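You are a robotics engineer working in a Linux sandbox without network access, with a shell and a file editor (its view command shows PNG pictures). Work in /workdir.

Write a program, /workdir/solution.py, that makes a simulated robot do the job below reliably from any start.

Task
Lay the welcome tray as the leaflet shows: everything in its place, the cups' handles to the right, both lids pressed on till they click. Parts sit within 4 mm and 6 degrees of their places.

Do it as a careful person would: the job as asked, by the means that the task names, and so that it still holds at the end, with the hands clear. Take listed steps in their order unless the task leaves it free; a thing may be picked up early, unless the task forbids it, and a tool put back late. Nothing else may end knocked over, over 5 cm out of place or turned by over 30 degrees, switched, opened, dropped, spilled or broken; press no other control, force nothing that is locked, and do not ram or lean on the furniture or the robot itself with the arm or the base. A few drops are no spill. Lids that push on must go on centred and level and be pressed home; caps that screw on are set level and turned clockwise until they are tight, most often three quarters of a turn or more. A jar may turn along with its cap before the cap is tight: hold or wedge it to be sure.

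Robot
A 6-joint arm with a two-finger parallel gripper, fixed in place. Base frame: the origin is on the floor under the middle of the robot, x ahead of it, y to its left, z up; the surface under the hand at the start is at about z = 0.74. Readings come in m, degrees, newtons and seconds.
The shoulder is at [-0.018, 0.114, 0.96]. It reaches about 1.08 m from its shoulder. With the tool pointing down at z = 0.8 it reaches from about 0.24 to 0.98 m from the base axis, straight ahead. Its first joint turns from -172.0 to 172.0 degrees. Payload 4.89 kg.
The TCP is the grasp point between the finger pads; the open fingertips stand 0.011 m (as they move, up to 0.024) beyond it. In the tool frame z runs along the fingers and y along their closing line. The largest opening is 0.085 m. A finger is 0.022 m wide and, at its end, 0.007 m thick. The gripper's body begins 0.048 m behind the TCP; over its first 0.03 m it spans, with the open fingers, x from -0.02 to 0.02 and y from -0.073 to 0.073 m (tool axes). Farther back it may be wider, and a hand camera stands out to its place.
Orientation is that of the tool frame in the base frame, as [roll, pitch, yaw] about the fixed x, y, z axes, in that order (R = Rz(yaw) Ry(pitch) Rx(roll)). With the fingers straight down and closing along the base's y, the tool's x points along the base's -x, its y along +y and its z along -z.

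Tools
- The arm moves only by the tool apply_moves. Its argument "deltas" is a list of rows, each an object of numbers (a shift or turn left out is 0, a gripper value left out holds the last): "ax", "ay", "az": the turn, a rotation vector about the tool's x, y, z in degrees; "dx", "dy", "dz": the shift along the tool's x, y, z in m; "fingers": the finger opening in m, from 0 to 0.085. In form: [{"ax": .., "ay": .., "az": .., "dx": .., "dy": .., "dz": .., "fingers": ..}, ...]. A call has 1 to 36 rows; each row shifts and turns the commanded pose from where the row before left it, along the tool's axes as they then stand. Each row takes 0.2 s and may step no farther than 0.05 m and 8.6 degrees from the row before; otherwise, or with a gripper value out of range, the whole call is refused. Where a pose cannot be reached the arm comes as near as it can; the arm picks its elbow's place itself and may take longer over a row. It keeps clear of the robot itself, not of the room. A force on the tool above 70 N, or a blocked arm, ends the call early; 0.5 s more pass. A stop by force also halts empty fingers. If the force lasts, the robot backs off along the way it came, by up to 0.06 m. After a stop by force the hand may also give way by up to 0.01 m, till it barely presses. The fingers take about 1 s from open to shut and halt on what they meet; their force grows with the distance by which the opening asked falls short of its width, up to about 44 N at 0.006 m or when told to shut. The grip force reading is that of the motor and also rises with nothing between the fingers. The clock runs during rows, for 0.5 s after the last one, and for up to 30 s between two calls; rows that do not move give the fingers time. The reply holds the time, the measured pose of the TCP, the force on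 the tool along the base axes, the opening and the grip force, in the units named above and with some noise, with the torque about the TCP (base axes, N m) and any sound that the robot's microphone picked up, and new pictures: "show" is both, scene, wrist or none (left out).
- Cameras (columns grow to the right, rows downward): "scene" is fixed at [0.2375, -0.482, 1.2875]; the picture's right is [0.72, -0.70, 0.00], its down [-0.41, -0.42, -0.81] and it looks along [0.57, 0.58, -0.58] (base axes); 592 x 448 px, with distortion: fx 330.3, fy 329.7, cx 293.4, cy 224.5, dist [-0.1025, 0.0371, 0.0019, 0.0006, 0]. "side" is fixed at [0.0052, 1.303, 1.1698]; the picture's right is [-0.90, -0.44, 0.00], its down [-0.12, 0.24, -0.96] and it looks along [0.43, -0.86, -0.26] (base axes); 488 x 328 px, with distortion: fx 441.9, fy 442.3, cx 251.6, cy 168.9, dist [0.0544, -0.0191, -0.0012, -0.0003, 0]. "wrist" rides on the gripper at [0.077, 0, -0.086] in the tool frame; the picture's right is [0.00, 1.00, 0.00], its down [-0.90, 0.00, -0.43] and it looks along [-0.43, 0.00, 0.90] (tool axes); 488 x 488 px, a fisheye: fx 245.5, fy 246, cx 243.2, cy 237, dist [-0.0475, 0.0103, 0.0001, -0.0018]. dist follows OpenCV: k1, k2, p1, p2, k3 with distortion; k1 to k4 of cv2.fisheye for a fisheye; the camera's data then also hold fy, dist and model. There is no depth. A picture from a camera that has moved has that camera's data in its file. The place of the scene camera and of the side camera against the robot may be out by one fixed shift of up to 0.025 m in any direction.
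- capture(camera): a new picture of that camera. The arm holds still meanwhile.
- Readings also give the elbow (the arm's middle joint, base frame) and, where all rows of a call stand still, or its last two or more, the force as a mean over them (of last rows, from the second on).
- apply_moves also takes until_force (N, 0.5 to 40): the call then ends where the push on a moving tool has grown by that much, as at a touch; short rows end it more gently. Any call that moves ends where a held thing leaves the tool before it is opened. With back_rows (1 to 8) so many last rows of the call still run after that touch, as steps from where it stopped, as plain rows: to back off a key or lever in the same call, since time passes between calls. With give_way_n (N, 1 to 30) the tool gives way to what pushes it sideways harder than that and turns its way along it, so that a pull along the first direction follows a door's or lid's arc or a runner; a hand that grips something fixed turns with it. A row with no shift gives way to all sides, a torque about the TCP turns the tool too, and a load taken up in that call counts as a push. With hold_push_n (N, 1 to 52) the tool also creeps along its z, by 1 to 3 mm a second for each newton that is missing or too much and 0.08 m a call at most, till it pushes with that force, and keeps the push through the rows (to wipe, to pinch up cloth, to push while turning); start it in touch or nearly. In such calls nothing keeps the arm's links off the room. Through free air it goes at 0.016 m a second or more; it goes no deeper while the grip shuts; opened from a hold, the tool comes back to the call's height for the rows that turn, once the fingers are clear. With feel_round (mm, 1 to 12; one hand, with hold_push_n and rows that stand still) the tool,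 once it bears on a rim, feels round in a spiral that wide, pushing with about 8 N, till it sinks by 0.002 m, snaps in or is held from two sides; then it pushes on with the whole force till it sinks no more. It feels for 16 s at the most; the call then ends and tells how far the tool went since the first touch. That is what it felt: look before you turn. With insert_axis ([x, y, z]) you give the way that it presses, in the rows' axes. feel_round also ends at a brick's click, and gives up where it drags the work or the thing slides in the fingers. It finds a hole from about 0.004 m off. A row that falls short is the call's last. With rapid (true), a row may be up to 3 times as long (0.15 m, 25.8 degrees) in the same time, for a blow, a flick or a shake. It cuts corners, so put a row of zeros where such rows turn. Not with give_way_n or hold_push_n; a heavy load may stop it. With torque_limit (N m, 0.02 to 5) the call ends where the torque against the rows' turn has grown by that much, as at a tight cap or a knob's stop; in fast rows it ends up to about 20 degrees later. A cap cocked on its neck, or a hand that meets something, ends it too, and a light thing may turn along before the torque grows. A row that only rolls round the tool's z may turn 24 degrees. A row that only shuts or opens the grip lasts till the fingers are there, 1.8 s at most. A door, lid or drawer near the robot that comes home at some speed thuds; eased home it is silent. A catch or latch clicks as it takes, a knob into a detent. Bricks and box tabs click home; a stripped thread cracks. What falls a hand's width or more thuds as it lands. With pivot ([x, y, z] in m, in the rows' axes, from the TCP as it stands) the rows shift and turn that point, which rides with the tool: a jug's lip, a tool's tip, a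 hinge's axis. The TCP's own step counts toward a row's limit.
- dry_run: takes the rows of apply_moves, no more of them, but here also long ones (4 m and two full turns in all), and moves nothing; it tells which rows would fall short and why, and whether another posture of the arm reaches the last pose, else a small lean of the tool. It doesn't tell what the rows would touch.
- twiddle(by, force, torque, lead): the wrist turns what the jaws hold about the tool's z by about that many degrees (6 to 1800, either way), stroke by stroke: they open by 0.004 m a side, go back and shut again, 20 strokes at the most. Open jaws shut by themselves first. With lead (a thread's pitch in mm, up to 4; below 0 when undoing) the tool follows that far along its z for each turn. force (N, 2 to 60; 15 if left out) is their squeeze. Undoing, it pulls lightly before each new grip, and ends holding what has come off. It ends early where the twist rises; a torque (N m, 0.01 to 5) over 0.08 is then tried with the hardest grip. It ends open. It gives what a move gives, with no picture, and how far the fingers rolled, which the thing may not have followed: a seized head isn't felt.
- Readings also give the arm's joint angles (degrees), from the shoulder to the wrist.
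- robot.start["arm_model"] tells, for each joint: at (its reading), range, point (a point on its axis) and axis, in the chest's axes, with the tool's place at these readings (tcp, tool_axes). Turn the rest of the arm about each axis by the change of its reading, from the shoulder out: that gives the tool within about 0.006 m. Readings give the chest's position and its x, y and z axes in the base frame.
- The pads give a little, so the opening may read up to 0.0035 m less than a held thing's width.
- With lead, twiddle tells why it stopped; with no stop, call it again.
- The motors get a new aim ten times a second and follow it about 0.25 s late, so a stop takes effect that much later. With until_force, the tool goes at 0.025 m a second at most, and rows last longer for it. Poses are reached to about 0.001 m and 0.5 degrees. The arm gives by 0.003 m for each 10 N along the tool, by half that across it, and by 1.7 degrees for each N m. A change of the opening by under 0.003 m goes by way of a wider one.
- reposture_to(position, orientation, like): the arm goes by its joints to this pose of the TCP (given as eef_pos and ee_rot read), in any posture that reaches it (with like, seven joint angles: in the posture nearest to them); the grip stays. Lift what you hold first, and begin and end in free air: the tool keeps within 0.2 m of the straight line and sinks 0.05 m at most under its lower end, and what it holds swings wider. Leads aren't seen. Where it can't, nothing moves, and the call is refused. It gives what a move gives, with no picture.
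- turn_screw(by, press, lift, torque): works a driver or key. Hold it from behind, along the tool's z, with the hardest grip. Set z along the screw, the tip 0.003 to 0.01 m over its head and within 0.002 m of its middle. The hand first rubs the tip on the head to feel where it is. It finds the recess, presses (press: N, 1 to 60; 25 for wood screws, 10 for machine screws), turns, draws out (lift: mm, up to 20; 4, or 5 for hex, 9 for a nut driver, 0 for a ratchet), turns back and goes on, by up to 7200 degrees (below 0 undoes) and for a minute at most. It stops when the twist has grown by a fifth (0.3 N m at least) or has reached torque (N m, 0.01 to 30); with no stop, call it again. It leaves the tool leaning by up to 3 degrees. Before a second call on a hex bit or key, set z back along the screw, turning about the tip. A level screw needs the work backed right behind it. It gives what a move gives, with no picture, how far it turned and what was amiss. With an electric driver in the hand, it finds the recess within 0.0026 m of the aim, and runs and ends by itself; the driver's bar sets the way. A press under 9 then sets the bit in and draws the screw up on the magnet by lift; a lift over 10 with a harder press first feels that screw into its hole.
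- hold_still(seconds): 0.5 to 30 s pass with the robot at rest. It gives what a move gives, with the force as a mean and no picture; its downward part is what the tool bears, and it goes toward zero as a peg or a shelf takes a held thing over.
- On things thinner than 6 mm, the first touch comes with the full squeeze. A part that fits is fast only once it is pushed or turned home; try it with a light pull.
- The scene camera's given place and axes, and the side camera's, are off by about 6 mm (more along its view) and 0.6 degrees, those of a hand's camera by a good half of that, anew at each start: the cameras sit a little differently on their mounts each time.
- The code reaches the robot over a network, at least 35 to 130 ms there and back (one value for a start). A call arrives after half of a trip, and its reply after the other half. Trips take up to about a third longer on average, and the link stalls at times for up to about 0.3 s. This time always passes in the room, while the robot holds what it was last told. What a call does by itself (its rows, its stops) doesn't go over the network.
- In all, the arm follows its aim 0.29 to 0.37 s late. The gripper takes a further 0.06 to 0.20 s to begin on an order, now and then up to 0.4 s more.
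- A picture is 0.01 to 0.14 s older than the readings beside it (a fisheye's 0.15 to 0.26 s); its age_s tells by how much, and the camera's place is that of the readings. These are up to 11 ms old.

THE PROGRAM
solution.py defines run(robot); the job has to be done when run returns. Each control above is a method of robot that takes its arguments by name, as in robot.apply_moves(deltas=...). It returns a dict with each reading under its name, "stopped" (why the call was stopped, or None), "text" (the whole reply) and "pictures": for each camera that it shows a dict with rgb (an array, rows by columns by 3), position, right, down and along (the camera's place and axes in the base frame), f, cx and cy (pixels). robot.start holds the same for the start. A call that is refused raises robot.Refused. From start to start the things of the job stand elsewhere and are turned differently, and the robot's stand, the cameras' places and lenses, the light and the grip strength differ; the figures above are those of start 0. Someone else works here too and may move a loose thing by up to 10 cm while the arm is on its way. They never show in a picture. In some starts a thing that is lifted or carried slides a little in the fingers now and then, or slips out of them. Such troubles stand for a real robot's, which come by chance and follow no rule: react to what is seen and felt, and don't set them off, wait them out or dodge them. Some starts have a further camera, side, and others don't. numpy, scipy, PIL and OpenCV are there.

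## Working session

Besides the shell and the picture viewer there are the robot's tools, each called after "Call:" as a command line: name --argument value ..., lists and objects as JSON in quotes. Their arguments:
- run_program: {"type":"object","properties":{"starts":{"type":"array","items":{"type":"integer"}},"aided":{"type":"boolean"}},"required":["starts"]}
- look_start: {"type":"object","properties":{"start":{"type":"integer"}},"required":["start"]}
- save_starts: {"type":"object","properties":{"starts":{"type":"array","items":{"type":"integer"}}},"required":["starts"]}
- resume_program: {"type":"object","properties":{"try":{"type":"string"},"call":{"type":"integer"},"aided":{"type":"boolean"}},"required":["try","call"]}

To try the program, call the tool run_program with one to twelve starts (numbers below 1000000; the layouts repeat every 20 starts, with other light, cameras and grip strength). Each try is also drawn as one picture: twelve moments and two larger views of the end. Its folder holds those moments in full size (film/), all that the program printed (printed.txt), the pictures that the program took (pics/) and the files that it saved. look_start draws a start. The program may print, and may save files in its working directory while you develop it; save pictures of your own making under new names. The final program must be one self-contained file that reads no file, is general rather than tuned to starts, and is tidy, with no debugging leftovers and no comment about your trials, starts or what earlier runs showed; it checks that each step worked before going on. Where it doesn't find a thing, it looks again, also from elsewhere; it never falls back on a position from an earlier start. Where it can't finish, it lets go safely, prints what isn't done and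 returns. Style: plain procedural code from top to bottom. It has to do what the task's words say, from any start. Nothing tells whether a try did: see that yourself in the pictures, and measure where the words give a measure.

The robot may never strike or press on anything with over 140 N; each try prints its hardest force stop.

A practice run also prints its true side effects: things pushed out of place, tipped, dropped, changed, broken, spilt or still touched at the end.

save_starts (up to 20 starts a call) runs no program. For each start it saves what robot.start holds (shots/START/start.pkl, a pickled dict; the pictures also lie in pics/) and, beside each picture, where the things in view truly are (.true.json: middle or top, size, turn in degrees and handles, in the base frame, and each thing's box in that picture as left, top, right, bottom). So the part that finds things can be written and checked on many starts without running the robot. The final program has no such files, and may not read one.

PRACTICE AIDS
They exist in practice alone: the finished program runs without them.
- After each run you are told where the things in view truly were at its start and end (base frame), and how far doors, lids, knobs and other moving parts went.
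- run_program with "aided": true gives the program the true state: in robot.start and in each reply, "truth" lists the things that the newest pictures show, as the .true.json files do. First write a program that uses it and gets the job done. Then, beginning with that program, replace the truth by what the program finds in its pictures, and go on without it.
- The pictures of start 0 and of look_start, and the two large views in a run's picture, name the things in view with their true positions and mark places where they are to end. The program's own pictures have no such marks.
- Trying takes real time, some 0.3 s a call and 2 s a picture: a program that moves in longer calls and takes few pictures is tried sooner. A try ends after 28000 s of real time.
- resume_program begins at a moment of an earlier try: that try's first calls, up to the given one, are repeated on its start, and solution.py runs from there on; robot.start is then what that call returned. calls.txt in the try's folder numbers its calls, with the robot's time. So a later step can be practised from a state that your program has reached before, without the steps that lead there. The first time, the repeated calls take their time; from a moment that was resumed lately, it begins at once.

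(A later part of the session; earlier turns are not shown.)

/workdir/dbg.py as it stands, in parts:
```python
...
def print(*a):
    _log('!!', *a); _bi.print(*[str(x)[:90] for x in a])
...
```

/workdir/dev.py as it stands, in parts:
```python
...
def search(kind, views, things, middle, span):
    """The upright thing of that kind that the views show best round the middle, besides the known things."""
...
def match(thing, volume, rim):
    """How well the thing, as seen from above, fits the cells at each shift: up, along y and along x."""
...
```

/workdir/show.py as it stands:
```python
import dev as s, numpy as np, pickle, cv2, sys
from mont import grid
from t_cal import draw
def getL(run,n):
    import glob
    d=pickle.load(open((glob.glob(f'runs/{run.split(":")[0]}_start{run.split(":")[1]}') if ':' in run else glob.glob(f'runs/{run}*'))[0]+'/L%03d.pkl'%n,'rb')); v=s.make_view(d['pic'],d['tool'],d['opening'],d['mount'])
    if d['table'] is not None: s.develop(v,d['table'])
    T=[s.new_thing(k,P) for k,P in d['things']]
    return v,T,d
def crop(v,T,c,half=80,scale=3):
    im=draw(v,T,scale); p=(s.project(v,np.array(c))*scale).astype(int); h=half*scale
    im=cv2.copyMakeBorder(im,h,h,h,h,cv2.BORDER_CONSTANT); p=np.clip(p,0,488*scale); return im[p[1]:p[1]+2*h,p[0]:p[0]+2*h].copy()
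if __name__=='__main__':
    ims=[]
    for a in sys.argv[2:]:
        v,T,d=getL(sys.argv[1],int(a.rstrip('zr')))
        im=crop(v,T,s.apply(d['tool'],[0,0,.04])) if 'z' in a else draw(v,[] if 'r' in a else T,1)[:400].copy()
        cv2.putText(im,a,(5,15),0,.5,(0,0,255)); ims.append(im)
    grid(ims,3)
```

Call:
run_program --starts '[0,1,2,3,4,6]' --aided true

```text
start 0: the program ran to its end; ended at 1942 s after 847 calls; force stops 0; side effects: none; picture: runs/019_start0/film.png
truly, at the start (base frame, m): walnut tray middle [0.59, 0.099, 0.753], turned -87.0 degrees; tea rack middle [0.873, 0.454, 0.758], turned -145.0 degrees; divider middle [0.519, 0.509, 0.771], turned -90.0 degrees; divider middle [0.519, 0.461, 0.771], turned -90.0 degrees; red tea pack middle [0.514, 0.394, 0.776], turned -165.0 degrees; green tea pack middle [0.63, 0.399, 0.776], turned 171.0 degrees; yellow tea pack middle [0.461, 0.606, 0.776], turned -176.0 degrees; brown coffee canister middle [0.686, -0.397, 0.77], turned 34.0 degrees; white sugar canister middle [0.603, -0.275, 0.77], turned -20.0 degrees; teal cup middle [0.644, -0.197, 0.776], turned 2.0 degrees; wood-handled spoon middle [0.482, -0.248, 0.754], turned -90.0 degrees; teal cup middle [0.721, -0.292, 0.776], turned -87.0 degrees; wood-handled spoon middle [0.482, -0.292, 0.754], turned -90.0 degrees; milk portion middle [0.41, 0.426, 0.754], turned -85.0 degrees; milk portion middle [0.398, 0.319, 0.754], turned 155.0 degrees; milk portion middle [0.389, 0.595, 0.754], turned 52.0 degrees
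truly, at the end (base frame, m): walnut tray middle [0.59, 0.099, 0.753], turned -87.0 degrees; tea rack middle [0.677, 0.191, 0.766], turned -88.0 degrees; divider middle [0.677, 0.166, 0.779], turned -88.0 degrees; divider middle [0.675, 0.216, 0.779], turned -89.0 degrees; red tea pack middle [0.674, 0.241, 0.788], turned -88.0 degrees; green tea pack middle [0.677, 0.191, 0.788], turned -88.0 degrees; yellow tea pack middle [0.68, 0.141, 0.788], turned 92.0 degrees; brown coffee canister middle [0.682, 0.053, 0.778], turned 67.0 degrees; white sugar canister middle [0.687, -0.033, 0.778], turned 28.0 degrees; teal cup middle [0.51, 0.216, 0.784], turned -87.0 degrees; wood-handled spoon middle [0.522, 0.135, 0.766], turned -88.0 degrees; teal cup middle [0.517, 0.042, 0.784], turned -88.0 degrees; wood-handled spoon middle [0.475, -0.274, 0.751], turned -178.0 degrees; milk portion middle [0.606, 0.145, 0.762], turned 88.0 degrees; milk portion middle [0.601, 0.234, 0.762], turned 143.0 degrees; milk portion middle [0.61, 0.055, 0.762], turned -5.0 degrees
divider: dropped on purpose
divider: dropped on purpose
lid: dropped on purpose
lid: dropped on purpose
milk: dropped on purpose
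cup: dropped on purpose
cup: dropped on purpose
spoon: dropped on purpose
spoon: dropped on purpose
spoon: the fingers missed it
Not done: spoon

start 1: the program ran to its end; ended at 4066 s after 1767 calls; force stops 0; side effects: none; picture: runs/019_start1/film.png
truly, at the start (base frame, m): walnut tray middle [0.581, 0.058, 0.753], turned -89.0 degrees; tea rack middle [0.605, 0.407, 0.758], turned 81.0 degrees; divider middle [0.519, 0.459, 0.771], turned -90.0 degrees; divider middle [0.519, 0.411, 0.771], turned -90.0 degrees; red tea pack middle [0.835, 0.432, 0.776], turned 45.0 degrees; green tea pack middle [0.758, 0.365, 0.776], turned -36.0 degrees; yellow tea pack middle [0.639, 0.564, 0.776], turned -140.0 degrees; brown coffee canister middle [0.59, -0.315, 0.77], turned -122.0 degrees; white sugar canister middle [0.655, -0.212, 0.77], turned -116.0 degrees; teal cup middle [0.775, -0.236, 0.776], turned 167.0 degrees; wood-handled spoon middle [0.482, -0.298, 0.754], turned -90.0 degrees; teal cup middle [0.723, -0.425, 0.776], turned 174.0 degrees; wood-handled spoon middle [0.482, -0.342, 0.754], turned -90.0 degrees; milk portion middle [0.476, 0.519, 0.754], turned -154.0 degrees; milk portion middle [0.396, 0.192, 0.754], turned 120.0 degrees; milk portion middle [0.444, 0.327, 0.754], turned -150.0 degrees
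truly, at the end (base frame, m): walnut tray middle [0.581, 0.058, 0.753], turned -89.0 degrees; tea rack middle [0.67, 0.147, 0.766], turned 91.0 degrees; divider middle [0.67, 0.173, 0.779], turned 90.0 degrees; divider middle [0.617, -0.208, 0.742], turned 140.0 degrees; red tea pack middle [0.67, 0.197, 0.788], turned 0.0 degrees; green tea pack middle [0.671, 0.147, 0.788], turned 1.0 degrees; yellow tea pack middle [0.67, 0.095, 0.788], turned 91.0 degrees; brown coffee canister middle [0.673, 0.01, 0.778], turned 10.0 degrees; white sugar canister middle [0.674, -0.075, 0.778], turned -120.0 degrees; teal cup middle [0.779, -0.321, 0.763], turned -162.0 degrees; wood-handled spoon middle [0.48, -0.317, 0.749], turned 100.0 degrees; teal cup middle [0.723, -0.425, 0.776], turned 174.0 degrees; wood-handled spoon middle [0.488, -0.341, 0.757], turned 90.0 degrees; milk portion middle [0.6, 0.014, 0.762], turned 151.0 degrees; milk portion middle [0.596, 0.194, 0.762], turned 103.0 degrees; milk portion middle [0.597, 0.104, 0.762], turned -178.0 degrees
divider: dropped on purpose
divider: the fingers missed it
divider: the fingers missed it
divider: the fingers missed it
divider: the fingers missed it
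divider: the fingers missed it
divider: the fingers missed it
divider: the fingers missed it
divider: the fingers missed it
divider: the fingers missed it
divider: dropped on purpose
divider: something has been moved
divider: something has been moved
divider: something has been moved
divider: something has been moved
divider: something has been moved
divider: something has been moved
divider: something has been moved
red pack: it slipped out of the fingers
green pack: it slipped out of the fingers
yellow pack: dropped on purpose
coffee canister: dropped on purpose
coffee canister: dropped on purpose
coffee canister: dropped on purpose
coffee canister: dropped on purpose
milk: dropped on purpose
cup: dropped on purpose
spoon: dropped on purpose
divider: the fingers missed it
divider: the fingers missed it
divider: the fingers missed it
divider: the fingers missed it
divider: the fingers missed it
divider: the fingers missed it
divider: the fingers missed it
divider: the fingers missed it
divider: the fingers missed it
divider: the fingers missed it
divider: the arm fell short
divider: the fingers missed it
divider: the arm fell short
divider: the fingers missed it
divider: the fingers missed it
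divider: the fingers missed it
divider: the fingers missed it
divider: the fingers missed it
divider: the fingers missed it
divider: the fingers missed it
Not done: divider, yellow pack, cup, cup, spoon, spoon

start 2: the program ran to its end; ended at 9743 s after 4945 calls; force stops 0; side effects: none; picture: runs/019_start2/film.png
truly, at the start (base frame, m): walnut tray middle [0.65, 0.162, 0.753], turned -93.0 degrees; tea rack middle [0.661, 0.481, 0.758], turned -92.0 degrees; divider middle [0.569, 0.559, 0.771], turned -90.0 degrees; divider middle [0.569, 0.511, 0.771], turned -90.0 degrees; red tea pack middle [0.825, 0.494, 0.776], turned 21.0 degrees; green tea pack middle [0.75, 0.418, 0.776], turned -37.0 degrees; yellow tea pack middle [0.617, 0.64, 0.776], turned -10.0 degrees; brown coffee canister middle [0.448, -0.01, 0.77], turned 94.0 degrees; white sugar canister middle [0.78, -0.27, 0.77], turned 37.0 degrees; teal cup middle [0.67, -0.166, 0.776], turned -99.0 degrees; wood-handled spoon middle [0.532, -0.198, 0.754], turned -90.0 degrees; teal cup middle [0.867, -0.151, 0.776], turned -71.0 degrees; wood-handled spoon middle [0.534, -0.243, 0.754], turned -90.0 degrees; milk portion middle [0.75, 0.527, 0.754], turned 121.0 degrees; milk portion middle [0.502, 0.643, 0.754], turned -7.0 degrees; milk portion middle [0.468, 0.197, 0.754], turned -98.0 degrees
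truly, at the end (base frame, m): walnut tray middle [0.649, 0.162, 0.753], turned -93.0 degrees; tea rack middle [0.744, 0.247, 0.766], turned -93.0 degrees; divider middle [0.743, 0.222, 0.779], turned -93.0 degrees; divider middle [0.746, 0.293, 0.765], turned -3.0 degrees; red tea pack middle [0.448, 0.424, 0.776], turned 46.0 degrees; green tea pack middle [0.742, 0.245, 0.788], turned -2.0 degrees; yellow tea pack middle [0.741, 0.196, 0.788], turned -2.0 degrees; brown coffee canister middle [0.737, 0.108, 0.778], turned 106.0 degrees; white sugar canister middle [0.733, 0.023, 0.778], turned 65.0 degrees; teal cup middle [0.579, 0.287, 0.784], turned -94.0 degrees; wood-handled spoon middle [0.585, 0.204, 0.766], turned -92.0 degrees; teal cup middle [0.572, 0.113, 0.784], turned -93.0 degrees; wood-handled spoon middle [0.575, 0.026, 0.766], turned -92.0 degrees; milk portion middle [0.66, 0.028, 0.762], turned 74.0 degrees; milk portion middle [0.663, 0.117, 0.762], turned -55.0 degrees; milk portion middle [0.672, 0.295, 0.762], turned -101.0 degrees
divider: dropped on purpose
divider: it slipped out of the fingers
divider: dropped on purpose
red pack: dropped on purpose
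red pack: it did not go in
red pack: it did not go in
red pack: it did not go in
red pack: it did not go in
red pack: it did not go in
red pack: it did not go in
red pack: it did not go in
red pack: it did not go in
red pack: it did not go in
green pack: something has shifted
lid: dropped on purpose
lid: dropped on purpose
cup: dropped on purpose
spoon: dropped on purpose
spoon: dropped on purpose
red pack: it did not go in
red pack: it did not go in
red pack: it did not go in
red pack: it did not go in
red pack: it did not go in
red pack: it did not go in
red pack: it did not go in
red pack: it did not go in
red pack: it did not go in
red pack: it did not go in
red pack: it did not go in
red pack: it did not go in
red pack: it did not go in
red pack: it did not go in
red pack: it did not go in
red pack: it did not go in
red pack: it did not go in
red pack: it did not go in
red pack: it did not go in
red pack: it did not go in
Not done: divider, red pack, yellow pack

start 3: the program ran to its end; ended at 1982 s after 1019 calls; force stops 0; side effects: none; picture: runs/019_start3/film.png
truly, at the start (base frame, m): walnut tray middle [0.646, -0.291, 0.753], turned -89.0 degrees; tea rack middle [0.72, 0.025, 0.758], turned -84.0 degrees; divider middle [0.569, 0.109, 0.771], turned -90.0 degrees; divider middle [0.569, 0.061, 0.771], turned -90.0 degrees; red tea pack middle [0.876, 0.168, 0.776], turned 137.0 degrees; green tea pack middle [0.493, -0.057, 0.776], turned -90.0 degrees; yellow tea pack middle [0.638, 0.0, 0.776], turned -137.0 degrees; brown coffee canister middle [0.64, -0.682, 0.77], turned 180.0 degrees; white sugar canister middle [0.43, -0.437, 0.77], turned -73.0 degrees; teal cup middle [0.833, -0.584, 0.776], turned -101.0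 degrees; wood-handled spoon middle [0.532, -0.648, 0.754], turned -90.0 degrees; teal cup middle [0.734, -0.664, 0.776], turned 107.0 degrees; wood-handled spoon middle [0.532, -0.692, 0.754], turned -90.0 degrees; milk portion middle [0.861, 0.016, 0.754], turned -150.0 degrees; milk portion middle [0.487, 0.071, 0.754], turned 114.0 degrees; milk portion middle [0.797, 0.064, 0.754], turned 4.0 degrees
truly, at the end (base frame, m): walnut tray middle [0.646, -0.291, 0.753], turned -89.0 degrees; tea rack middle [0.734, -0.201, 0.766], turned -89.0 degrees; divider middle [0.735, -0.226, 0.779], turned -89.0 degrees; divider middle [0.733, -0.176, 0.779], turned -89.0 degrees; red tea pack middle [0.733, -0.152, 0.788], turned 1.0 degrees; green tea pack middle [0.735, -0.201, 0.788], turned -179.0 degrees; yellow tea pack middle [0.735, -0.251, 0.788], turned -179.0 degrees; brown coffee canister middle [0.738, -0.34, 0.778], turned -165.0 degrees; white sugar canister middle [0.738, -0.425, 0.778], turned -42.0 degrees; teal cup middle [0.571, -0.346, 0.784], turned -90.0 degrees; wood-handled spoon middle [0.579, -0.252, 0.766], turned -89.0 degrees; teal cup middle [0.57, -0.171, 0.784], turned -89.0 degrees; wood-handled spoon middle [0.58, -0.431, 0.766], turned -89.0 degrees; milk portion middle [0.665, -0.426, 0.762], turned -178.0 degrees; milk portion middle [0.661, -0.156, 0.762], turned 74.0 degrees; milk portion middle [0.664, -0.335, 0.762], turned -39.0 degrees
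rack: dropped on purpose
divider: it slipped out of the fingers
divider: dropped on purpose
divider: it slipped out of the fingers
red pack: dropped on purpose
green pack: dropped on purpose
coffee canister: dropped on purpose
sugar canister: dropped on purpose
milk: it slipped out of the fingers
milk: dropped on purpose
milk: dropped on purpose
spoon: it slipped out of the fingers
spoon: dropped on purpose
The tray is laid.

start 4: the program ran to its end; ended at 1908 s after 858 calls; force stops 0; side effects: none; picture: runs/019_start4/film.png
truly, at the start (base frame, m): walnut tray middle [0.704, 0.131, 0.753], turned -90.0 degrees; tea rack middle [0.705, 0.446, 0.758], turned -94.0 degrees; divider middle [0.619, 0.559, 0.771], turned -90.0 degrees; divider middle [0.619, 0.511, 0.771], turned -90.0 degrees; red tea pack middle [0.806, 0.625, 0.776], turned -171.0 degrees; green tea pack middle [0.725, 0.582, 0.776], turned -111.0 degrees; yellow tea pack middle [0.895, 0.507, 0.776], turned -178.0 degrees; brown coffee canister middle [0.696, -0.315, 0.77], turned -8.0 degrees; white sugar canister middle [0.706, -0.128, 0.77], turned -86.0 degrees; teal cup middle [0.838, -0.158, 0.776], turned 124.0 degrees; wood-handled spoon middle [0.582, -0.198, 0.754], turned -90.0 degrees; teal cup middle [0.896, -0.266, 0.776], turned 168.0 degrees; wood-handled spoon middle [0.582, -0.242, 0.754], turned -90.0 degrees; milk portion middle [0.484, 0.03, 0.754], turned -141.0 degrees; milk portion middle [0.495, 0.174, 0.754], turned -33.0 degrees; milk portion middle [0.804, 0.446, 0.754], turned 40.0 degrees
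truly, at the end (base frame, m): walnut tray middle [0.704, 0.131, 0.753], turned -90.0 degrees; tea rack middle [0.794, 0.22, 0.766], turned -89.0 degrees; divider middle [0.721, 0.226, 0.77], turned -78.0 degrees; divider middle [0.793, 0.195, 0.779], turned -90.0 degrees; red tea pack middle [0.793, 0.269, 0.788], turned -179.0 degrees; green tea pack middle [0.795, 0.22, 0.788], turned -90.0 degrees; yellow tea pack middle [0.794, 0.17, 0.788], turned -89.0 degrees; brown coffee canister middle [0.794, 0.081, 0.778], turned 22.0 degrees; white sugar canister middle [0.796, -0.003, 0.778], turned -86.0 degrees; teal cup middle [0.832, -0.158, 0.774], turned 117.0 degrees; wood-handled spoon middle [0.636, 0.171, 0.766], turned -89.0 degrees; teal cup middle [0.896, -0.266, 0.776], turned 168.0 degrees; wood-handled spoon middle [0.638, -0.008, 0.766], turned -89.0 degrees; milk portion middle [0.72, 0.267, 0.762], turned -112.0 degrees; milk portion middle [0.72, 0.176, 0.762], turned -18.0 degrees; milk portion middle [0.722, -0.005, 0.762], turned 11.0 degrees
rack: dropped on purpose
divider: dropped on purpose
divider: something has been moved
divider: the fingers missed it
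divider: dropped on purpose
divider: something has shifted
sugar canister: dropped on purpose
milk: the arm fell short
cup: dropped on purpose
spoon: dropped on purpose
spoon: dropped on purpose
Not done: divider, cup, cup

start 6: the program ran to its end; ended at 5497 s after 2163 calls; force stops 0; side effects: wt divider0 on the floor; picture: runs/019_start6/film.png
truly, at the start (base frame, m): walnut tray middle [0.579, 0.149, 0.753], turned -91.0 degrees; tea rack middle [0.624, 0.464, 0.758], turned -86.0 degrees; divider middle [0.519, 0.559, 0.771], turned -90.0 degrees; divider middle [0.519, 0.511, 0.771], turned -90.0 degrees; red tea pack middle [0.813, 0.63, 0.776], turned 6.0 degrees; green tea pack middle [0.543, 0.403, 0.776], turned 79.0 degrees; yellow tea pack middle [0.726, 0.562, 0.776], turned -18.0 degrees; brown coffee canister middle [0.755, -0.27, 0.77], turned 141.0 degrees; white sugar canister middle [0.52, -0.355, 0.77], turned -30.0 degrees; teal cup middle [0.745, -0.119, 0.776], turned 174.0 degrees; wood-handled spoon middle [0.482, -0.198, 0.754], turned -90.0 degrees; teal cup middle [0.651, -0.235, 0.776], turned 40.0 degrees; wood-handled spoon middle [0.482, -0.242, 0.754], turned -90.0 degrees; milk portion middle [0.706, 0.647, 0.754], turned -4.0 degrees; milk portion middle [0.465, 0.396, 0.754], turned 129.0 degrees; milk portion middle [0.602, 0.604, 0.754], turned -132.0 degrees
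truly, at the end (base frame, m): walnut tray middle [0.579, 0.149, 0.753], turned -91.0 degrees; tea rack middle [0.671, 0.234, 0.766], turned -91.0 degrees; divider middle [0.304, 1.214, 0.025], turned 2.0 degrees; divider middle [0.67, 0.259, 0.779], turned 89.0 degrees; red tea pack middle [0.671, 0.285, 0.788], turned 89.0 degrees; green tea pack middle [0.672, 0.235, 0.788], turned 179.0 degrees; yellow tea pack middle [0.67, 0.184, 0.788], turned -1.0 degrees; brown coffee canister middle [0.668, 0.098, 0.778], turned 173.0 degrees; white sugar canister middle [0.667, 0.013, 0.778], turned -4.0 degrees; teal cup middle [0.504, 0.096, 0.784], turned -92.0 degrees; wood-handled spoon middle [0.512, 0.189, 0.766], turned -90.0 degrees; teal cup middle [0.505, 0.27, 0.784], turned -90.0 degrees; wood-handled spoon middle [0.51, 0.009, 0.766], turned -91.0 degrees; milk portion middle [0.594, 0.014, 0.762], turned -49.0 degrees; milk portion middle [0.598, 0.284, 0.762], turned 94.0 degrees; milk portion middle [0.595, 0.103, 0.762], turned -177.0 degrees
divider: dropped on purpose
divider: it did not go in
divider: dropped on purpose
divider: the fingers missed it
divider: the fingers missed it
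divider: the fingers missed it
divider: the hand touched something
divider: the fingers missed it
divider: something has shifted
divider: it slipped out of the fingers
divider: something has shifted
red pack: dropped on purpose
yellow pack: dropped on purpose
coffee canister: dropped on purpose
lid: dropped on purpose
lid: dropped on purpose
milk: something has been moved
milk: something has been moved
milk: dropped on purpose
milk: something has been moved
milk: something has been moved
milk: something has been moved
milk: something has been moved
milk: something has shifted
milk: something has been moved
spoon: dropped on purpose
spoon: dropped on purpose
divider: the fingers missed it
divider: the fingers missed it
divider: something has been moved
divider: something has been moved
divider: something has been moved
divider: something has been moved
divider: something has been moved
divider: something has been moved
divider: something has been moved
divider: something has been moved
divider: the fingers missed it
Not done: divider
```

```bash
cd /workdir; cat > lg.py <<'E'
import sys,re
run,st=sys.argv[1].split(':'); a=int(sys.argv[2]) if len(sys.argv)>2 else 0; b=int(sys.argv[3]) if len(sys.argv)>3 else 99999
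full=len(sys.argv)>4
for i,l in enumerate(open(f'runs/{run}_start{st}/log.txt')):
    if not a<=i<b: continue
    if not full and (re.match(r'    #|    mouth|  L\d+ tray|  home True|    L\d+ search',l) or ('in hand' in l and 'SLID' not in l) or (' locate ' in l and float(re.search(r' (\d\.\d\d) ',l).group(1))>.5)): continue
    l=re.sub(r'(\d{2,})\.\d\b',r'\1',l.rstrip()).replace('-0.0,','0,').replace('0.0,','0,').replace(', ',',')
    l=re.sub(r' rolls \S+ \S+','',l).replace('plan cost','plan').replace('  ',' ')
    print(i,l[:150])
E
python3 - <<'E'
import re,glob,numpy as np,collections
M=collections.defaultdict(list)
for f in glob.glob('runs/019_start*/log.txt'):
    first=False
    for l in open(f):
        if l.startswith('STEP'): kind=l[5:l.index('#')].split()[-1]; first=True; aside=False
        if 'ASIDE' in l: first=False
        if 'mouth' in l and first and '_start2' not in f:
            M[kind].append(('True' in l,*eval(l[l.index('['):]))); first=False
for k,v in M.items(): v=np.array(v); print(k,'%d/%d'%(v[:,0].sum(),len(v)),v[:,1:3].mean(0).round(2),v[:,1:3].std(0).round(2),np.abs(v[:,1:3]).max())
E
python3 lg.py 019:0 0 110
```

```text
rack 4/5 [0.06 0.06] [0.55 0.22] 0.8
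divider 7/9 [ 0.03 -0.22] [0.5  0.58] 1.2
pack 13/13 [ 0.22 -0.15] [0.83 0.48] 2.3
canister 10/10 [-0.2  -0.06] [0.55 0.42] 1.0
lid 10/10 [ 0.09 -0.13] [0.68 0.41] 1.1
milk 20/21 [0.38 0.11] [0.47 0.64] 1.3
cup 6/6 [-0.12 -0.28] [0.32 0.47] 1.1
spoon 7/7 [ 0.11 -0.26] [0.32 0.58] 1.0
0 stock #26 tr77 le72 re79 gr83 ye79 cu72 cu79 co83 su85 mi86 mi79 mi71 mi78 ra80 li79 li77 di71 sp76 di0 di0 sp0 sp0 [-2.3,1.1,1.9] [-0.1,0,0.2]
1 STEP rack #26 t62
2  plan 1.7 lean 8>8 tilt 0>0 at [-16,0,41] w 0.058 open 0.074 from [873,453,740] 0s
12  inspect True [-0.1,0.5,-0.0] [0,0,0.1]
13 STEP divider #48 t129
14  plan 0.0 lean 0>0 tilt 0>0 at [0,0,61] w 0.004 open 0.020 from [518,460,744] 0s
17 DROPPED divider
18 !! divider: dropped on purpose
19 STEP divider #66 t157
22  L26 FOUND True divider tilt 81 [453,500,749] moved [-65,37,-72] truth err [0.3,-0.4,-0.5] tilt 98
23  NO PLAN divider 3s
24  ASIDE divider #83
25  plan 38 lean 10>0 tilt 81>90 at [20,8.3,27] w 0.054 open 0.070 from [437,522,745] 6s
29  L29 in hand 0.69>0.79 SLID [-0.4,-1.3,-0.1] [0.2,0,-2.7]
34  L33 FOUND True divider tilt 90 [386,507,741] moved [-0.3,-0.2,-5.1] truth err [0.6,0.5,-0.7] tilt 90
35 STEP divider #115 t290
36  plan 10 lean 45>45 tilt 90>180 at [21,0,-1.9] w 0.050 open 0.059 from [367,526,741] 4s
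44  home False off seat [0.1,-0.2,32]
52  inspect True [-0.5,-0.7,0.0] [0,0,-0.7]
53 STEP divider #148 t382
54  plan 0.0 lean 0>0 tilt 0>0 at [0,0,61] w 0.004 open 0.020 from [518,508,744] 0s
57 DROPPED divider
58 !! divider: dropped on purpose
59 STEP divider #164 t407
62  L49 FOUND True divider tilt 0 [660,483,767] moved [139,-26,-60] truth err [0.5,0.4,0.0] tilt 180
63  plan 0.1 lean 0>0 tilt 0>0 at [0,0,61] w 0.004 open 0.020 from [660,483,740] 0s
72  inspect True [-0.3,-0.2,-0.0] [0,0,-0.5]
73 STEP red pack #209 t530
74  plan 0.2 lean 0>0 tilt 0>0 at [0,0,64] w 0.042 open 0.058 from [514,394,740] 0s
84  inspect True [0,-0.3,0.0] [0,0,0.2]
85 STEP green pack #229 t567
86  plan 0.3 lean 0>0 tilt 0>0 at [0,0,64] w 0.042 open 0.058 from [629,398,740] 0s
96  inspect True [-0.3,-0.1,0.0] [0,0,0.0]
97 STEP yellow pack #248 t603
98  plan 0.3 lean 0>0 tilt 0>0 at [0,0,64] w 0.042 open 0.058 from [461,606,740] 0s
108  inspect True [-0.2,1.1,0.0] [0,0,0.4]
109 STEP coffee canister #267 t643
```

```bash
cd /workdir; python3 lg.py 019:0 130 | grep -v 'inspect True' | grep -vE 'plan [0-9]\.[0-9] lean' | cut -c1-130
```

```text
133 STEP lid #309 t719
137 DROPPED lid
138 !! lid: dropped on purpose
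139 STEP lid #324 t746
141  L80 FOUND True lid tilt 0 [393,-100,749] moved [6.7,14,-39]
154 STEP lid #357 t808
158 DROPPED lid
159 !! lid: dropped on purpose
160 STEP lid #372 t839
162  L91 FOUND True lid tilt 0 [553,-190,749] moved [7.1,-5.5,-57]
175 STEP milk #404 t902
187 STEP milk #427 t940
191 DROPPED milk
192 !! milk: dropped on purpose
193 STEP milk #443 t969
195  L106 FOUND True milk tilt 85 [422,418,757] moved [13,-6.4,-37] truth err [-0.3,0,0.2] tilt 84
196  NO PLAN milk 0s
197  ASIDE milk #453
206  L113 FOUND True milk tilt 0 [386,448,758] moved [-0.2,0.1,-2.0] truth err [0.7,-0.2,0.0] tilt 0
207 STEP milk #486 t1055
219 STEP milk #509 t1102
231 STEP milk #531 t1143
243 STEP cup #552 t1187
247 DROPPED cup
248 !! cup: dropped on purpose
249 STEP cup #571 t1217
251  L132 FOUND True cup tilt 0 [596,-207,776] moved [-37,-9.3,-46] truth err [-0.6,0.6,0.0] tilt 0
263 STEP cup #606 t1304
267 DROPPED cup
268 !! cup: dropped on purpose
269 STEP cup #622 t1333
272  L147 FOUND True cup tilt 88 [669,-330,765] moved [-52,-48,-52] truth err [-0.1,0,-1.5] tilt 89
273  NO PLAN cup 0s
274  ASIDE cup #643
283  L154 FOUND True cup tilt 0 [677,-298,776] moved [-1.3,0.3,-2.0] truth err [-0.3,0,0.0] tilt 0
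284 STEP cup #672 t1472
296 STEP spoon #692 t1535
300 DROPPED spoon
301 !! spoon: dropped on purpose
302 STEP spoon #707 t1562
304  L165 FOUND True spoon tilt 172 [462,-210,746] moved [-26,36,-48] truth err [-0.4,0.7,-0.5] tilt 174
305  NO PLAN spoon 0s
306  ASIDE spoon #716
307  plan 23 lean 47>60 tilt 172>68 at [0,-12,-15] w 0.012 open 0.028 from [460,-218,751] 4s
315  L172 FOUND True spoon tilt 0 [628,-237,744] moved [-11,-17,-42] truth err [-0.2,0.2,0.5] tilt 0
316 STEP spoon #748 t1663
328 STEP spoon #768 t1724
332 DROPPED spoon
333 !! spoon: dropped on purpose
334 STEP spoon #785 t1754
338  L191 FOUND True spoon tilt 129 [781,-65,763] moved [293,226,-26] truth err [258,-209,-3.1] tilt 0
339  NO PLAN spoon 0s
340  ASIDE spoon #813
341  plan 46 lean 39>0 tilt 129>90 at [21,-21,4.5] w 0.009 open 0.018 from [784,-74,765] 2s
344 !! spoon: the fingers missed it
345 STEP spoon #829 t1890
347  L197 FOUND True spoon tilt 38 [788,-48,753] moved [6.3,20,-9.6] truth err [265,-191,-11] tilt 0
348  NO PLAN spoon 0s
349  ASIDE spoon #840
350  NO PLAN spoon 0s
351 CHECK #840 t1906
363 STEP spoon #842 t1933
364  NO PLAN spoon 0s
365  ASIDE spoon #842
366  NO PLAN spoon 0s
367 CHECK #842 t1933
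379 STEP spoon #843 t1936
380  NO PLAN spoon 0s
381  ASIDE spoon #843
382  NO PLAN spoon 0s
383 CHECK #843 t1936
395 !! Not done: spoon
396 END calls 848 looks 200 cpu 644
```

```bash
cd /workdir && python3 lg.py 019:0 334 348 f | grep search; python3 lg.py 019:1 10 100 | cut -c1-130; python3 show.py 019:0 184r 185r 186r 188 189 191
```

```text
335   L183 search spoon 4 [488,-291] 0.59 tilt 90 [484,-274,751] 22s
336   L187 search spoon 4 [629,-282] 0.70 tilt 141 [772,-135,761] 19s
337   L191 search spoon 4 [772,-135] 0.77 tilt 129 [781,-65,763] 25s
346   L197 search spoon 4 [782,-69] 0.75 tilt 38 [788,-48,753] 24s
12  inspect True [-0.2,0.6,-0.0] [0,0,-0.3]
13 STEP divider #48 t126
14  plan 0.0 lean 0>0 tilt 0>0 at [0,0,61] w 0.004 open 0.020 from [518,411,744] 0s
17 DROPPED divider
18 !! divider: dropped on purpose
19 STEP divider #64 t150
21  L22 FOUND True divider tilt 70 [518,433,764] moved [-2.3,24,-46] truth err [0,-0.1,-0.4] tilt 70
22  plan 13 lean 65>45 tilt 70>180 at [-21,0,-1.9] w 0.050 open 0.066 from [518,408,755] 3s
25 !! divider: the fingers missed it
26 STEP divider #89 t217
28  L28 FOUND True divider tilt 71 [517,435,764] moved [-0.2,0.4,0.2] truth err [-0.1,1.7,-0.2] tilt 70
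29  plan 14 lean 64>45 tilt 71>180 at [-21,0,-1.9] w 0.050 open 0.066 from [517,410,755] 3s
32 !! divider: the fingers missed it
33 STEP divider #115 t288
35  L34 FOUND True divider tilt 72 [517,435,765] moved [-0.1,1.2,0.8] truth err [-0.1,1.7,0.5] tilt 70
36  plan 12 lean 71>38 tilt 72>180 at [-20,0,-4.8] w 0.050 open 0.066 from [517,410,757] 4s
39 !! divider: the fingers missed it
40 STEP divider #140 t362
42  L40 FOUND True divider tilt 72 [518,435,765] moved [0,1.0,-0.4] truth err [0,1.6,0.2] tilt 70
43  plan 14 lean 71>38 tilt 72>180 at [-20,0,-4.8] w 0.050 open 0.066 from [517,409,756] 3s
46 !! divider: the fingers missed it
47 STEP divider #167 t436
49  L46 FOUND True divider tilt 72 [518,434,764] moved [-0.2,0.1,-0.3] truth err [0,0.5,-0.2] tilt 70
50  plan 16 lean 63>45 tilt 72>180 at [-21,0,-1.9] w 0.050 open 0.066 from [518,408,756] 3s
53 !! divider: the fingers missed it
54 STEP divider #193 t509
56  L52 FOUND True divider tilt 71 [518,434,765] moved [0.1,0.3,0.1] truth err [0,0.7,-0.0] tilt 70
57  plan 16 lean 71>38 tilt 71>180 at [-20,0,-4.8] w 0.050 open 0.066 from [518,409,756] 2s
60 !! divider: the fingers missed it
61 STEP divider #220 t582
63  L58 FOUND True divider tilt 72 [518,435,765] moved [-0.1,1.2,0.0] truth err [0,1.3,-0.0] tilt 70
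64  plan 18 lean 63>45 tilt 72>180 at [-21,0,-1.9] w 0.050 open 0.066 from [518,409,756] 2s
67 !! divider: the fingers missed it
68 STEP divider #245 t648
70  L64 FOUND True divider tilt 72 [517,434,765] moved [-0.1,0.3,-0.0] truth err [-0.1,0.7,-0.0] tilt 70
71  plan 18 lean 70>38 tilt 72>180 at [-20,0,-4.8] w 0.050 open 0.066 from [517,409,756] 2s
74 !! divider: the fingers missed it
75 STEP divider #269 t712
77  L70 FOUND True divider tilt 72 [518,435,765] moved [0.1,0.8,0.3] truth err [0.1,1.2,0.3] tilt 70
78  plan 19 lean 63>45 tilt 72>180 at [-21,0,-1.9] w 0.050 open 0.066 from [518,409,756] 3s
81 !! divider: the fingers missed it
82 STEP divider #294 t777
83  plan 0.0 lean 0>0 tilt 0>0 at [0,0,61] w 0.004 open 0.020 from [518,459,744] 0s
86 DROPPED divider
87 !! divider: dropped on purpose
88 STEP divider #311 t800
90  L79 FOUND True divider tilt 88 [517,436,756] moved [0.7,-25,-73] truth err [-0.6,0,-1.3] tilt 90
91  plan 9.7 lean 50>38 tilt 88>0 at [20,0,58] w 0.050 open 0.066 from [517,463,755] 2s
92  L80 locate divider 0.00 [0,0,0.0] [0,0,0.0] at [517,463,755]
93 !! divider: something has been moved
94 STEP divider #332 t849
96  L85 FOUND True divider tilt 91 [517,435,757] moved [0.3,-0.6,0.8] truth err [-0.3,-0.6,-0.5] tilt 90
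97  plan 10 lean 54>38 tilt 91>0 at [20,0,58] w 0.050 open 0.066 from [517,462,758] 3s
98  L86 locate divider 0.00 [0,0,0.0] [0,0,0.0] at [517,462,758]
99 !! divider: something has been moved
```

View /workdir/v/a.png

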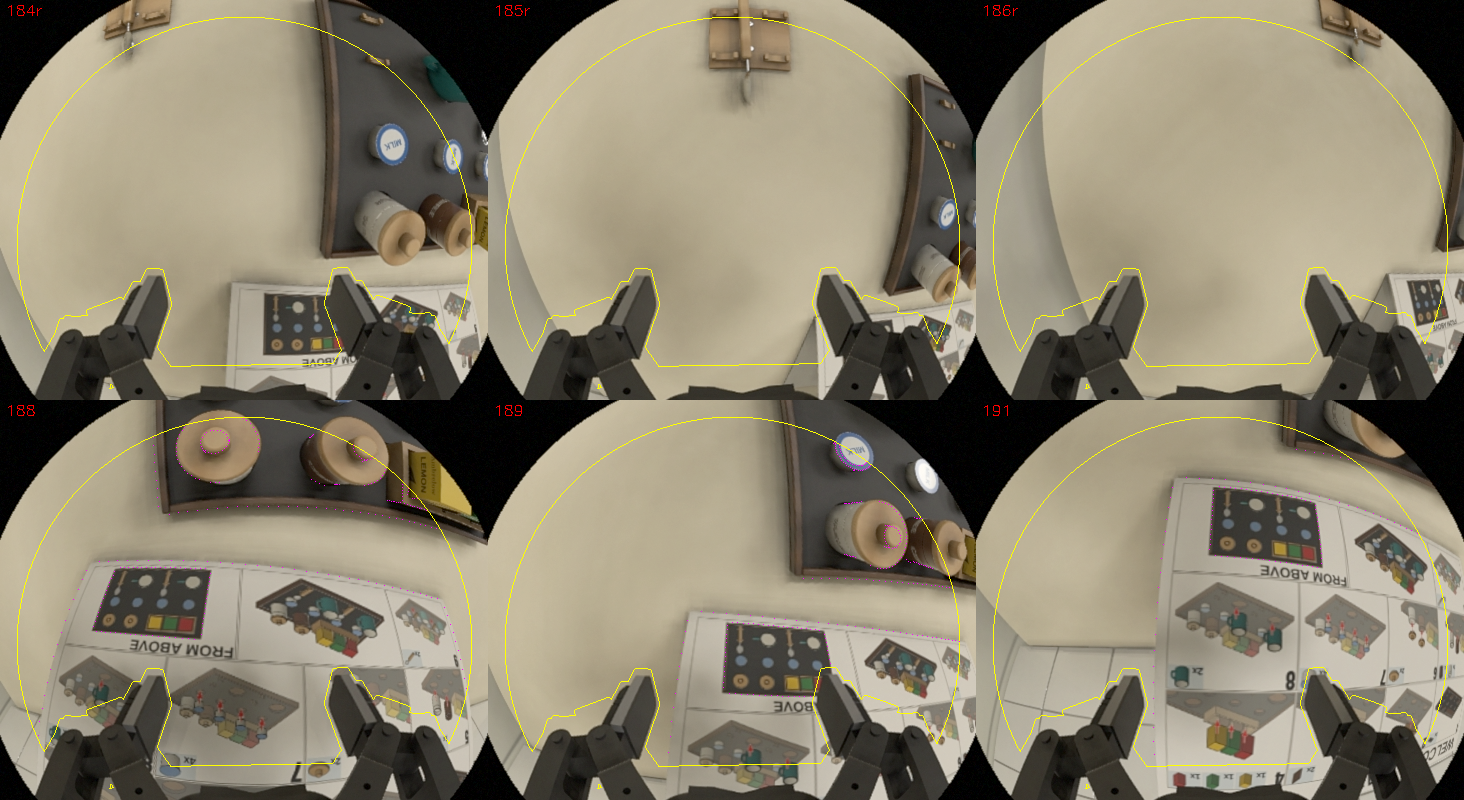

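```bash
cd /workdir && python3 lg.py 019:1 22 26 f;  python3 lg.py 019:1 36 40 f; python3 lg.py 019:1 135 | grep -vE 'inspect True|STEP|DROPPED|plan [0-9]\.[0-9] lean' | awk 'NR<62' | cut -c1-125; python3 show.py 019:1 20 23 24 25z 80 79
```

```text
22  plan 13 lean 65>45 tilt 70>180 at [-21,0,-1.9] w 0.050 open 0.066 from [518,408,755] 3s
23  L23 locate divider 0.85 [0.5,-0.4,1.3] [-0.4,0,0.1] at [518,409,755]
24   #84 t208 [0.5187,0.3957,0.768] F [-6.1,-11,2.3] op 0.0639 27 |
25 !! divider: the fingers missed it
36  plan 12 lean 71>38 tilt 72>180 at [-20,0,-4.8] w 0.050 open 0.066 from [517,410,757] 4s
37  L35 locate divider 0.87 [-0.4,-0.2,-1.1] [-0.2,0,0.1] at [518,408,757]
38   #134 t350 [0.5166,0.3975,0.784] F [-0.5,-0.7,0.4] op 0.0659 0.1 | stopped in row 8: the arm was blocked (forearm on something outside); the commande
39 !! divider: the fingers missed it
135  NO PLAN divider 2s
136  ASIDE divider #459
137  NO PLAN divider 2s
138  ASIDE milk #459
147  L128 FOUND True milk tilt 0 [396,544,758] moved [0.2,0.1,-2.0] truth err [-0.3,0.5,0.0] tilt 0
149  NO PLAN divider 2s
150  ASIDE divider #490
151  NO PLAN divider 2s
157 !! red pack: it slipped out of the fingers
160  L135 FOUND True red pack tilt 0 [836,433,776] moved [2.0,0.9,-89] truth err [0.4,0,0.0] tilt 0
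177 !! green pack: it slipped out of the fingers
180  L146 FOUND True green pack tilt 0 [758,365,776] moved [0.9,0.2,-98] truth err [0.1,-0.1,0.0] tilt 0
197 !! yellow pack: dropped on purpose
200  L157 FOUND True yellow pack tilt 0 [640,565,776] moved [1.2,-0.1,-56] truth err [0.3,0.1,0.0] tilt 0
217 !! coffee canister: dropped on purpose
218  L164 locate lid 0.05 [0,0,0.0] [0,0,0.0] at [536,-220,740]
220  L168 FOUND True lid tilt 0 [494,-181,749] moved [-41,39,0.0]
224  L176 FOUND True coffee canister tilt 89 [613,-246,763] moved [24,68,-47] truth err [1.1,0.9,-0.7] tilt 89
225  NO PLAN coffee canister 0s
226  ASIDE coffee canister #687
227  NO PLAN coffee canister 5s
228  ASIDE sugar canister #687
233 !! coffee canister: dropped on purpose
235  NO PLAN coffee canister 0s
236  ASIDE coffee canister #703
237  NO PLAN coffee canister 7s
238  ASIDE spoon #703
243 !! coffee canister: dropped on purpose
245  NO PLAN coffee canister 0s
246  ASIDE coffee canister #718
247  NO PLAN coffee canister 8s
248  ASIDE lid #718
253 !! coffee canister: dropped on purpose
255  NO PLAN coffee canister 0s
256  ASIDE coffee canister #734
257  NO PLAN coffee canister 5s
260  L189 FOUND True sugar canister tilt 0 [652,-200,770] moved [-1.2,11,-36] truth err [-0.4,0,0.0] tilt 0
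290 !! milk: dropped on purpose
293  L204 FOUND True milk tilt 0 [396,191,758] moved [-0.3,-0.5,-58] truth err [0.2,-0.2,0.0] tilt 0
346 !! cup: dropped on purpose
350  L231 FOUND True cup tilt 0 [739,-428,778] moved [-42,-191,-48] truth err [21,-9.5,2.1] tilt 0
351  NO PLAN cup 3s
352  ASIDE cup #944
353  NO PLAN cup 3s
354  ASIDE cup #944
355  NO PLAN cup 3s
357  NO PLAN cup 4s
358  ASIDE cup #944
359  NO PLAN cup 4s
360  ASIDE cup #944
361  NO PLAN cup 3s
363  NO PLAN spoon 2s
364  ASIDE spoon #944
365  NO PLAN spoon 2s
366  ASIDE coffee canister #944
370  L234 in hand 0.51>0.64 SLID [-2.5,5.8,-4.4] [2.9,2.1,-0.9]
375  L238 FOUND True coffee canister tilt 0 [660,-272,770] moved [5.0,-4.4,-2.0] truth err [0.3,0.6,0.0] tilt 0
377  NO PLAN spoon 2s
378  ASIDE spoon #974
379  NO PLAN spoon 2s
382  L242 FOUND True spoon tilt 177 [489,-315,747] moved [-1.6,-19,-46] truth err [0.5,0.6,-1.7] tilt 180
```

View /workdir/v/a.png

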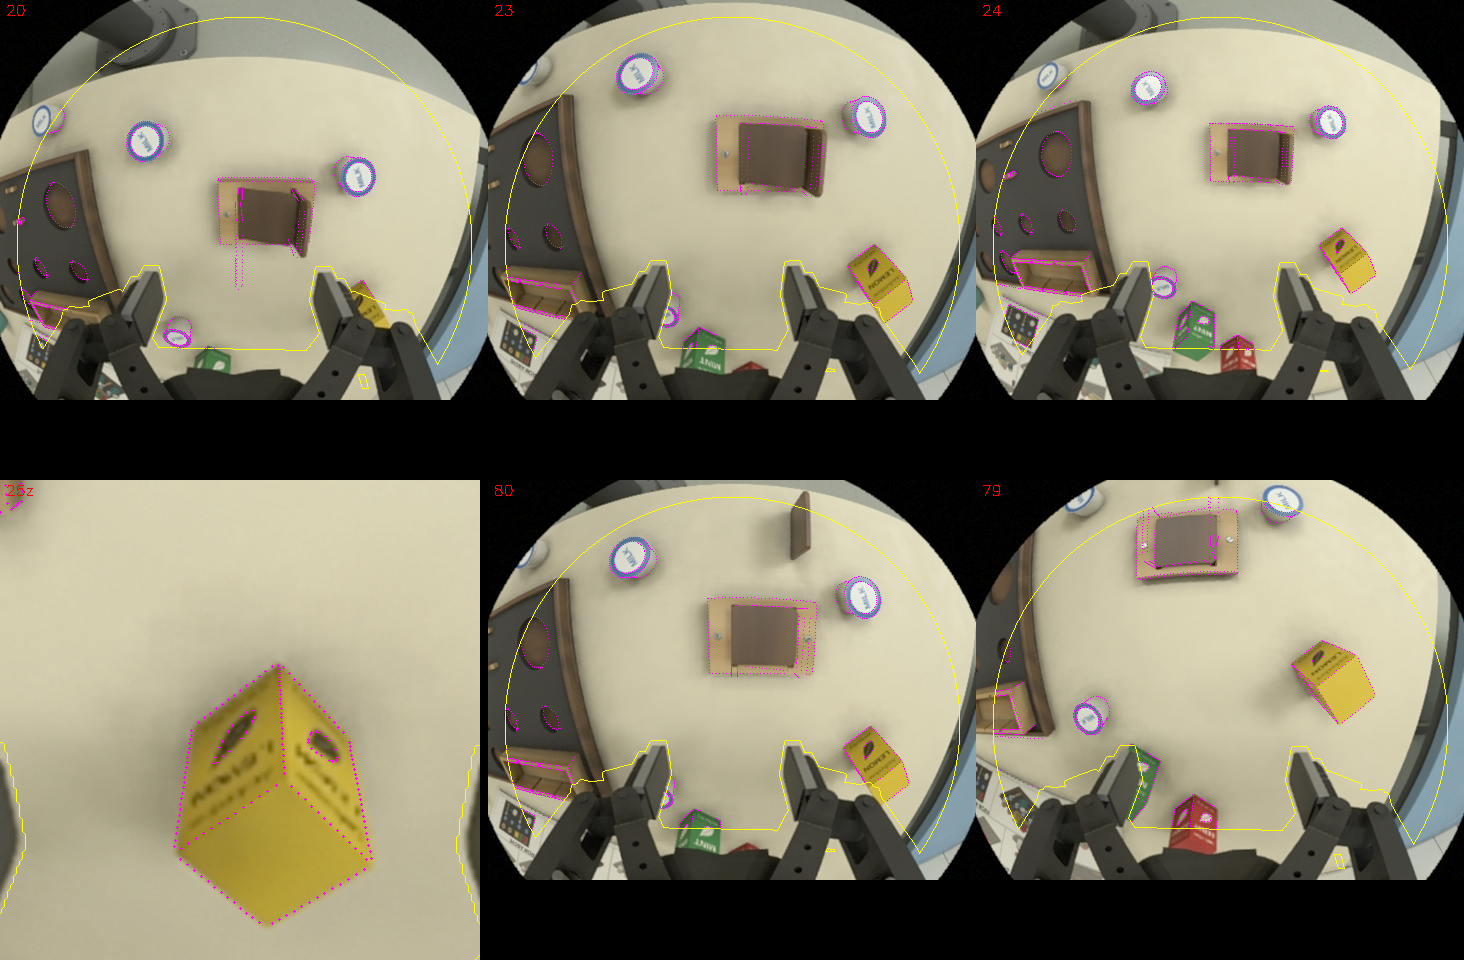

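```bash
cd /workdir && for s in 2 3 6; do echo "== $s"; python3 lg.py 019:$s 0 99999 f | grep -B7 -A9 'slipped' | grep -E 'plan|LOST|FOUND|#.*op 0.0' | cut -c1-135; done; echo; grep -hE 'blocked|fell short|short of' runs/019_*/log.txt | grep '#' | cut -c1-175 | sed -E 's/F \[[^]]*\] op [0-9.]+ [0-9.]+//' | head -20; python3 lg.py 019:1 346 351 f
```

```text
== 2
23  plan 8.4 lean 43>45 tilt 88>0 at [21,0,55] w 0.050 open 0.066 from [496,596,740] 2s
25   #106 t252 [0.471,0.5474,0.7603] F [0.1,0.5,0.7] op 0.0659 0.2 | touch
26   #108 t255 [0.4693,0.5447,0.763] F [0.1,-1.1,-0.3] op 0.0501 42 |
29   #116 t273 [0.7468,0.2913,0.8412] F [-0.4,-0.4,-0.2] op 0.0424 0.0 | stopped in row 7: the held thing left the tool; the commanded 
33  L34 FOUND True divider tilt 90 [742,284,769] moved [-2.4,13,-39] truth err [-0.2,0.7,-0.1] tilt 90
38  plan 0.0 lean 0>0 tilt 0>0 at [0,0,64] w 0.042 open 0.058 from [750,418,740] 0s
== 3
22  plan 0.0 lean 0>0 tilt 0>0 at [0,0,61] w 0.004 open 0.020 from [568,61,744] 0s
24   #82 t200 [0.5687,0.0619,0.8059] F [-0.4,0,0.1] op 0.0041 38 |
25   #84 t203 [0.5698,0.0613,0.8501] F [0.2,-0.2,-0.1] op 0.0001 1.1 | LOST
29  L29 FOUND True divider tilt 0 [567,62,770] moved [-2.3,0.4,-44] truth err [-0.2,0.1,-0.2] tilt 0
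30  plan 0.0 lean 0>0 tilt 0>0 at [0,0,61] w 0.004 open 0.020 from [567,62,743] 0s
32   #111 t266 [0.5678,0.0605,0.8055] F [0,0.2,-0.1] op 0.0039 39 |
34   #119 t279 [0.7344,-0.1771,0.8453] F [0.7,0.2,0.1] op 0.0039 38 | touch
62  L45 FOUND True divider tilt 0 [447,114,767] moved [-118,6.5,-49] truth err [-0.2,0.5,0.0] tilt 180
63  plan 0.0 lean 0>0 tilt 0>0 at [0,0,61] w 0.004 open 0.020 from [447,114,740] 0s
65   #196 t429 [0.4474,0.1131,0.8018] F [-0.2,0.6,0.3] op 0.0037 39 |
66   #198 t433 [0.4489,0.112,0.8928] F [-0.5,0.6,0.1] op 0.0 32 | stopped in row 4: the held thing left the tool; the commanded pose is
70  L52 FOUND True divider tilt 0 [448,112,767] moved [-1.5,0,-91] truth err [0.2,-0.1,0.0] tilt 180
71  plan 0.0 lean 0>0 tilt 0>0 at [0,0,61] w 0.004 open 0.020 from [448,112,740] 0s
73   #226 t500 [0.4475,0.1128,0.802] F [0,-0.2,-0.4] op 0.004 39 |
75   #234 t514 [0.7336,-0.2273,0.8484] F [-0.2,-0.8,0.3] op 0.004 39 | touch
248  plan 0.3 lean 0>0 tilt 0>0 at [0,0,35] w 0.037 open 0.053 from [487,71,740] 1s
250   #643 t1266 [0.4884,0.0716,0.7764] F [0.4,0.1,-0.5] op 0.0365 16 |
251   #646 t1269 [0.4883,0.0711,0.8107] F [-0.3,-0.7,-0.7] op 0.0321 0.1 | stopped in row 4: the held thing left the tool; the commande
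255  L153 FOUND True milk tilt 0 [507,112,758] moved [20,39,-34] truth err [-0.1,0.4,0.0] tilt 0
256  plan 0.3 lean 0>0 tilt 0>0 at [0,0,35] w 0.037 open 0.053 from [507,112,740] 0s
258   #669 t1312 [0.5075,0.1121,0.7768] F [-0.1,-0.2,-0.1] op 0.0363 14 |
356  plan 1.9 lean 7>7 tilt 0>0 at [0,-28,23] w 0.012 open 0.028 from [531,-647,750] 2s
358   #886 t1706 [0.5038,-0.6471,0.7738] F [-0.1,0.6,-0.4] op 0.0119 42 |
359   #889 t1709 [0.5056,-0.645,0.8083] F [0.6,1.7,0.1] op 0.0035 0.1 | stopped in row 3: the held thing left the tool; the commanded p
363  L205 FOUND True spoon tilt 0 [540,-648,753] moved [-2.2,-3.6,-34] truth err [0.7,0.9,0.2] tilt 0
364  plan 1.9 lean 7>7 tilt 0>0 at [0,-28,23] w 0.012 open 0.028 from [531,-648,749] 1s
366   #916 t1773 [0.5028,-0.6479,0.7728] F [-0.6,-0.2,0.8] op 0.012 42 |
== 6
192  plan 9.1 lean 52>37 tilt 89>0 at [-20,0,58] w 0.050 open 0.066 from [444,449,740] 3s
194   #474 t1050 [0.4032,0.4914,0.7603] F [-0.1,0.9,0.3] op 0.0664 0.2 | touch
195   #476 t1053 [0.402,0.4929,0.7624] F [0.5,-0.7,0.3] op 0.05 20 |
196   #478 t1060 [0.3997,0.4952,0.9025] F [0.5,-0.7,-0.4] op 0.0415 0.1 | stopped in row 6: the held thing left the tool; the commanded
201  L99 FOUND True divider tilt 69 [638,337,797] moved [215,-134,-83] truth err [-31,78,18] tilt 180
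202  plan 5.0 lean 32>38 tilt 69>0 at [0,-9.7,58] w 0.004 open 0.020 from [663,336,788] 0s
206  plan 4.2 lean 30>30 tilt 0>0 at [-4.2,0,63] w 0.042 open 0.058 from [812,629,740] 0s

    #134 t350 [0.5166, 0.3975, 0.784]  | stopped in row 8: the arm was blocked (forearm on something outside); the commanded pose is now the m
    #161 t424 [0.5165, 0.3976, 0.7831]  | stopped in row 8: the arm was blocked (forearm on something outside); the commanded pose is now the 
    #214 t571 [0.5164, 0.3976, 0.7866]  | stopped in row 6: the arm was blocked (forearm on something outside); the commanded pose is now the m
    #263 t701 [0.5156, 0.397, 0.7825]  | stopped in row 8: the arm was blocked (forearm on something outside); the commanded pose is now the me
346 !! cup: dropped on purpose
347 STEP cup #915 t2044
348   L227 search cup 4 [782,-237] 0.72 tilt 89 [776,-322,765] 35s
349   L231 search cup 4 [776,-322] 0.71 tilt 0 [739,-428,778] 28s
350  L231 FOUND True cup tilt 0 [739,-428,778] moved [-42,-191,-48] truth err [21,-9.5,2.1] tilt 0
```

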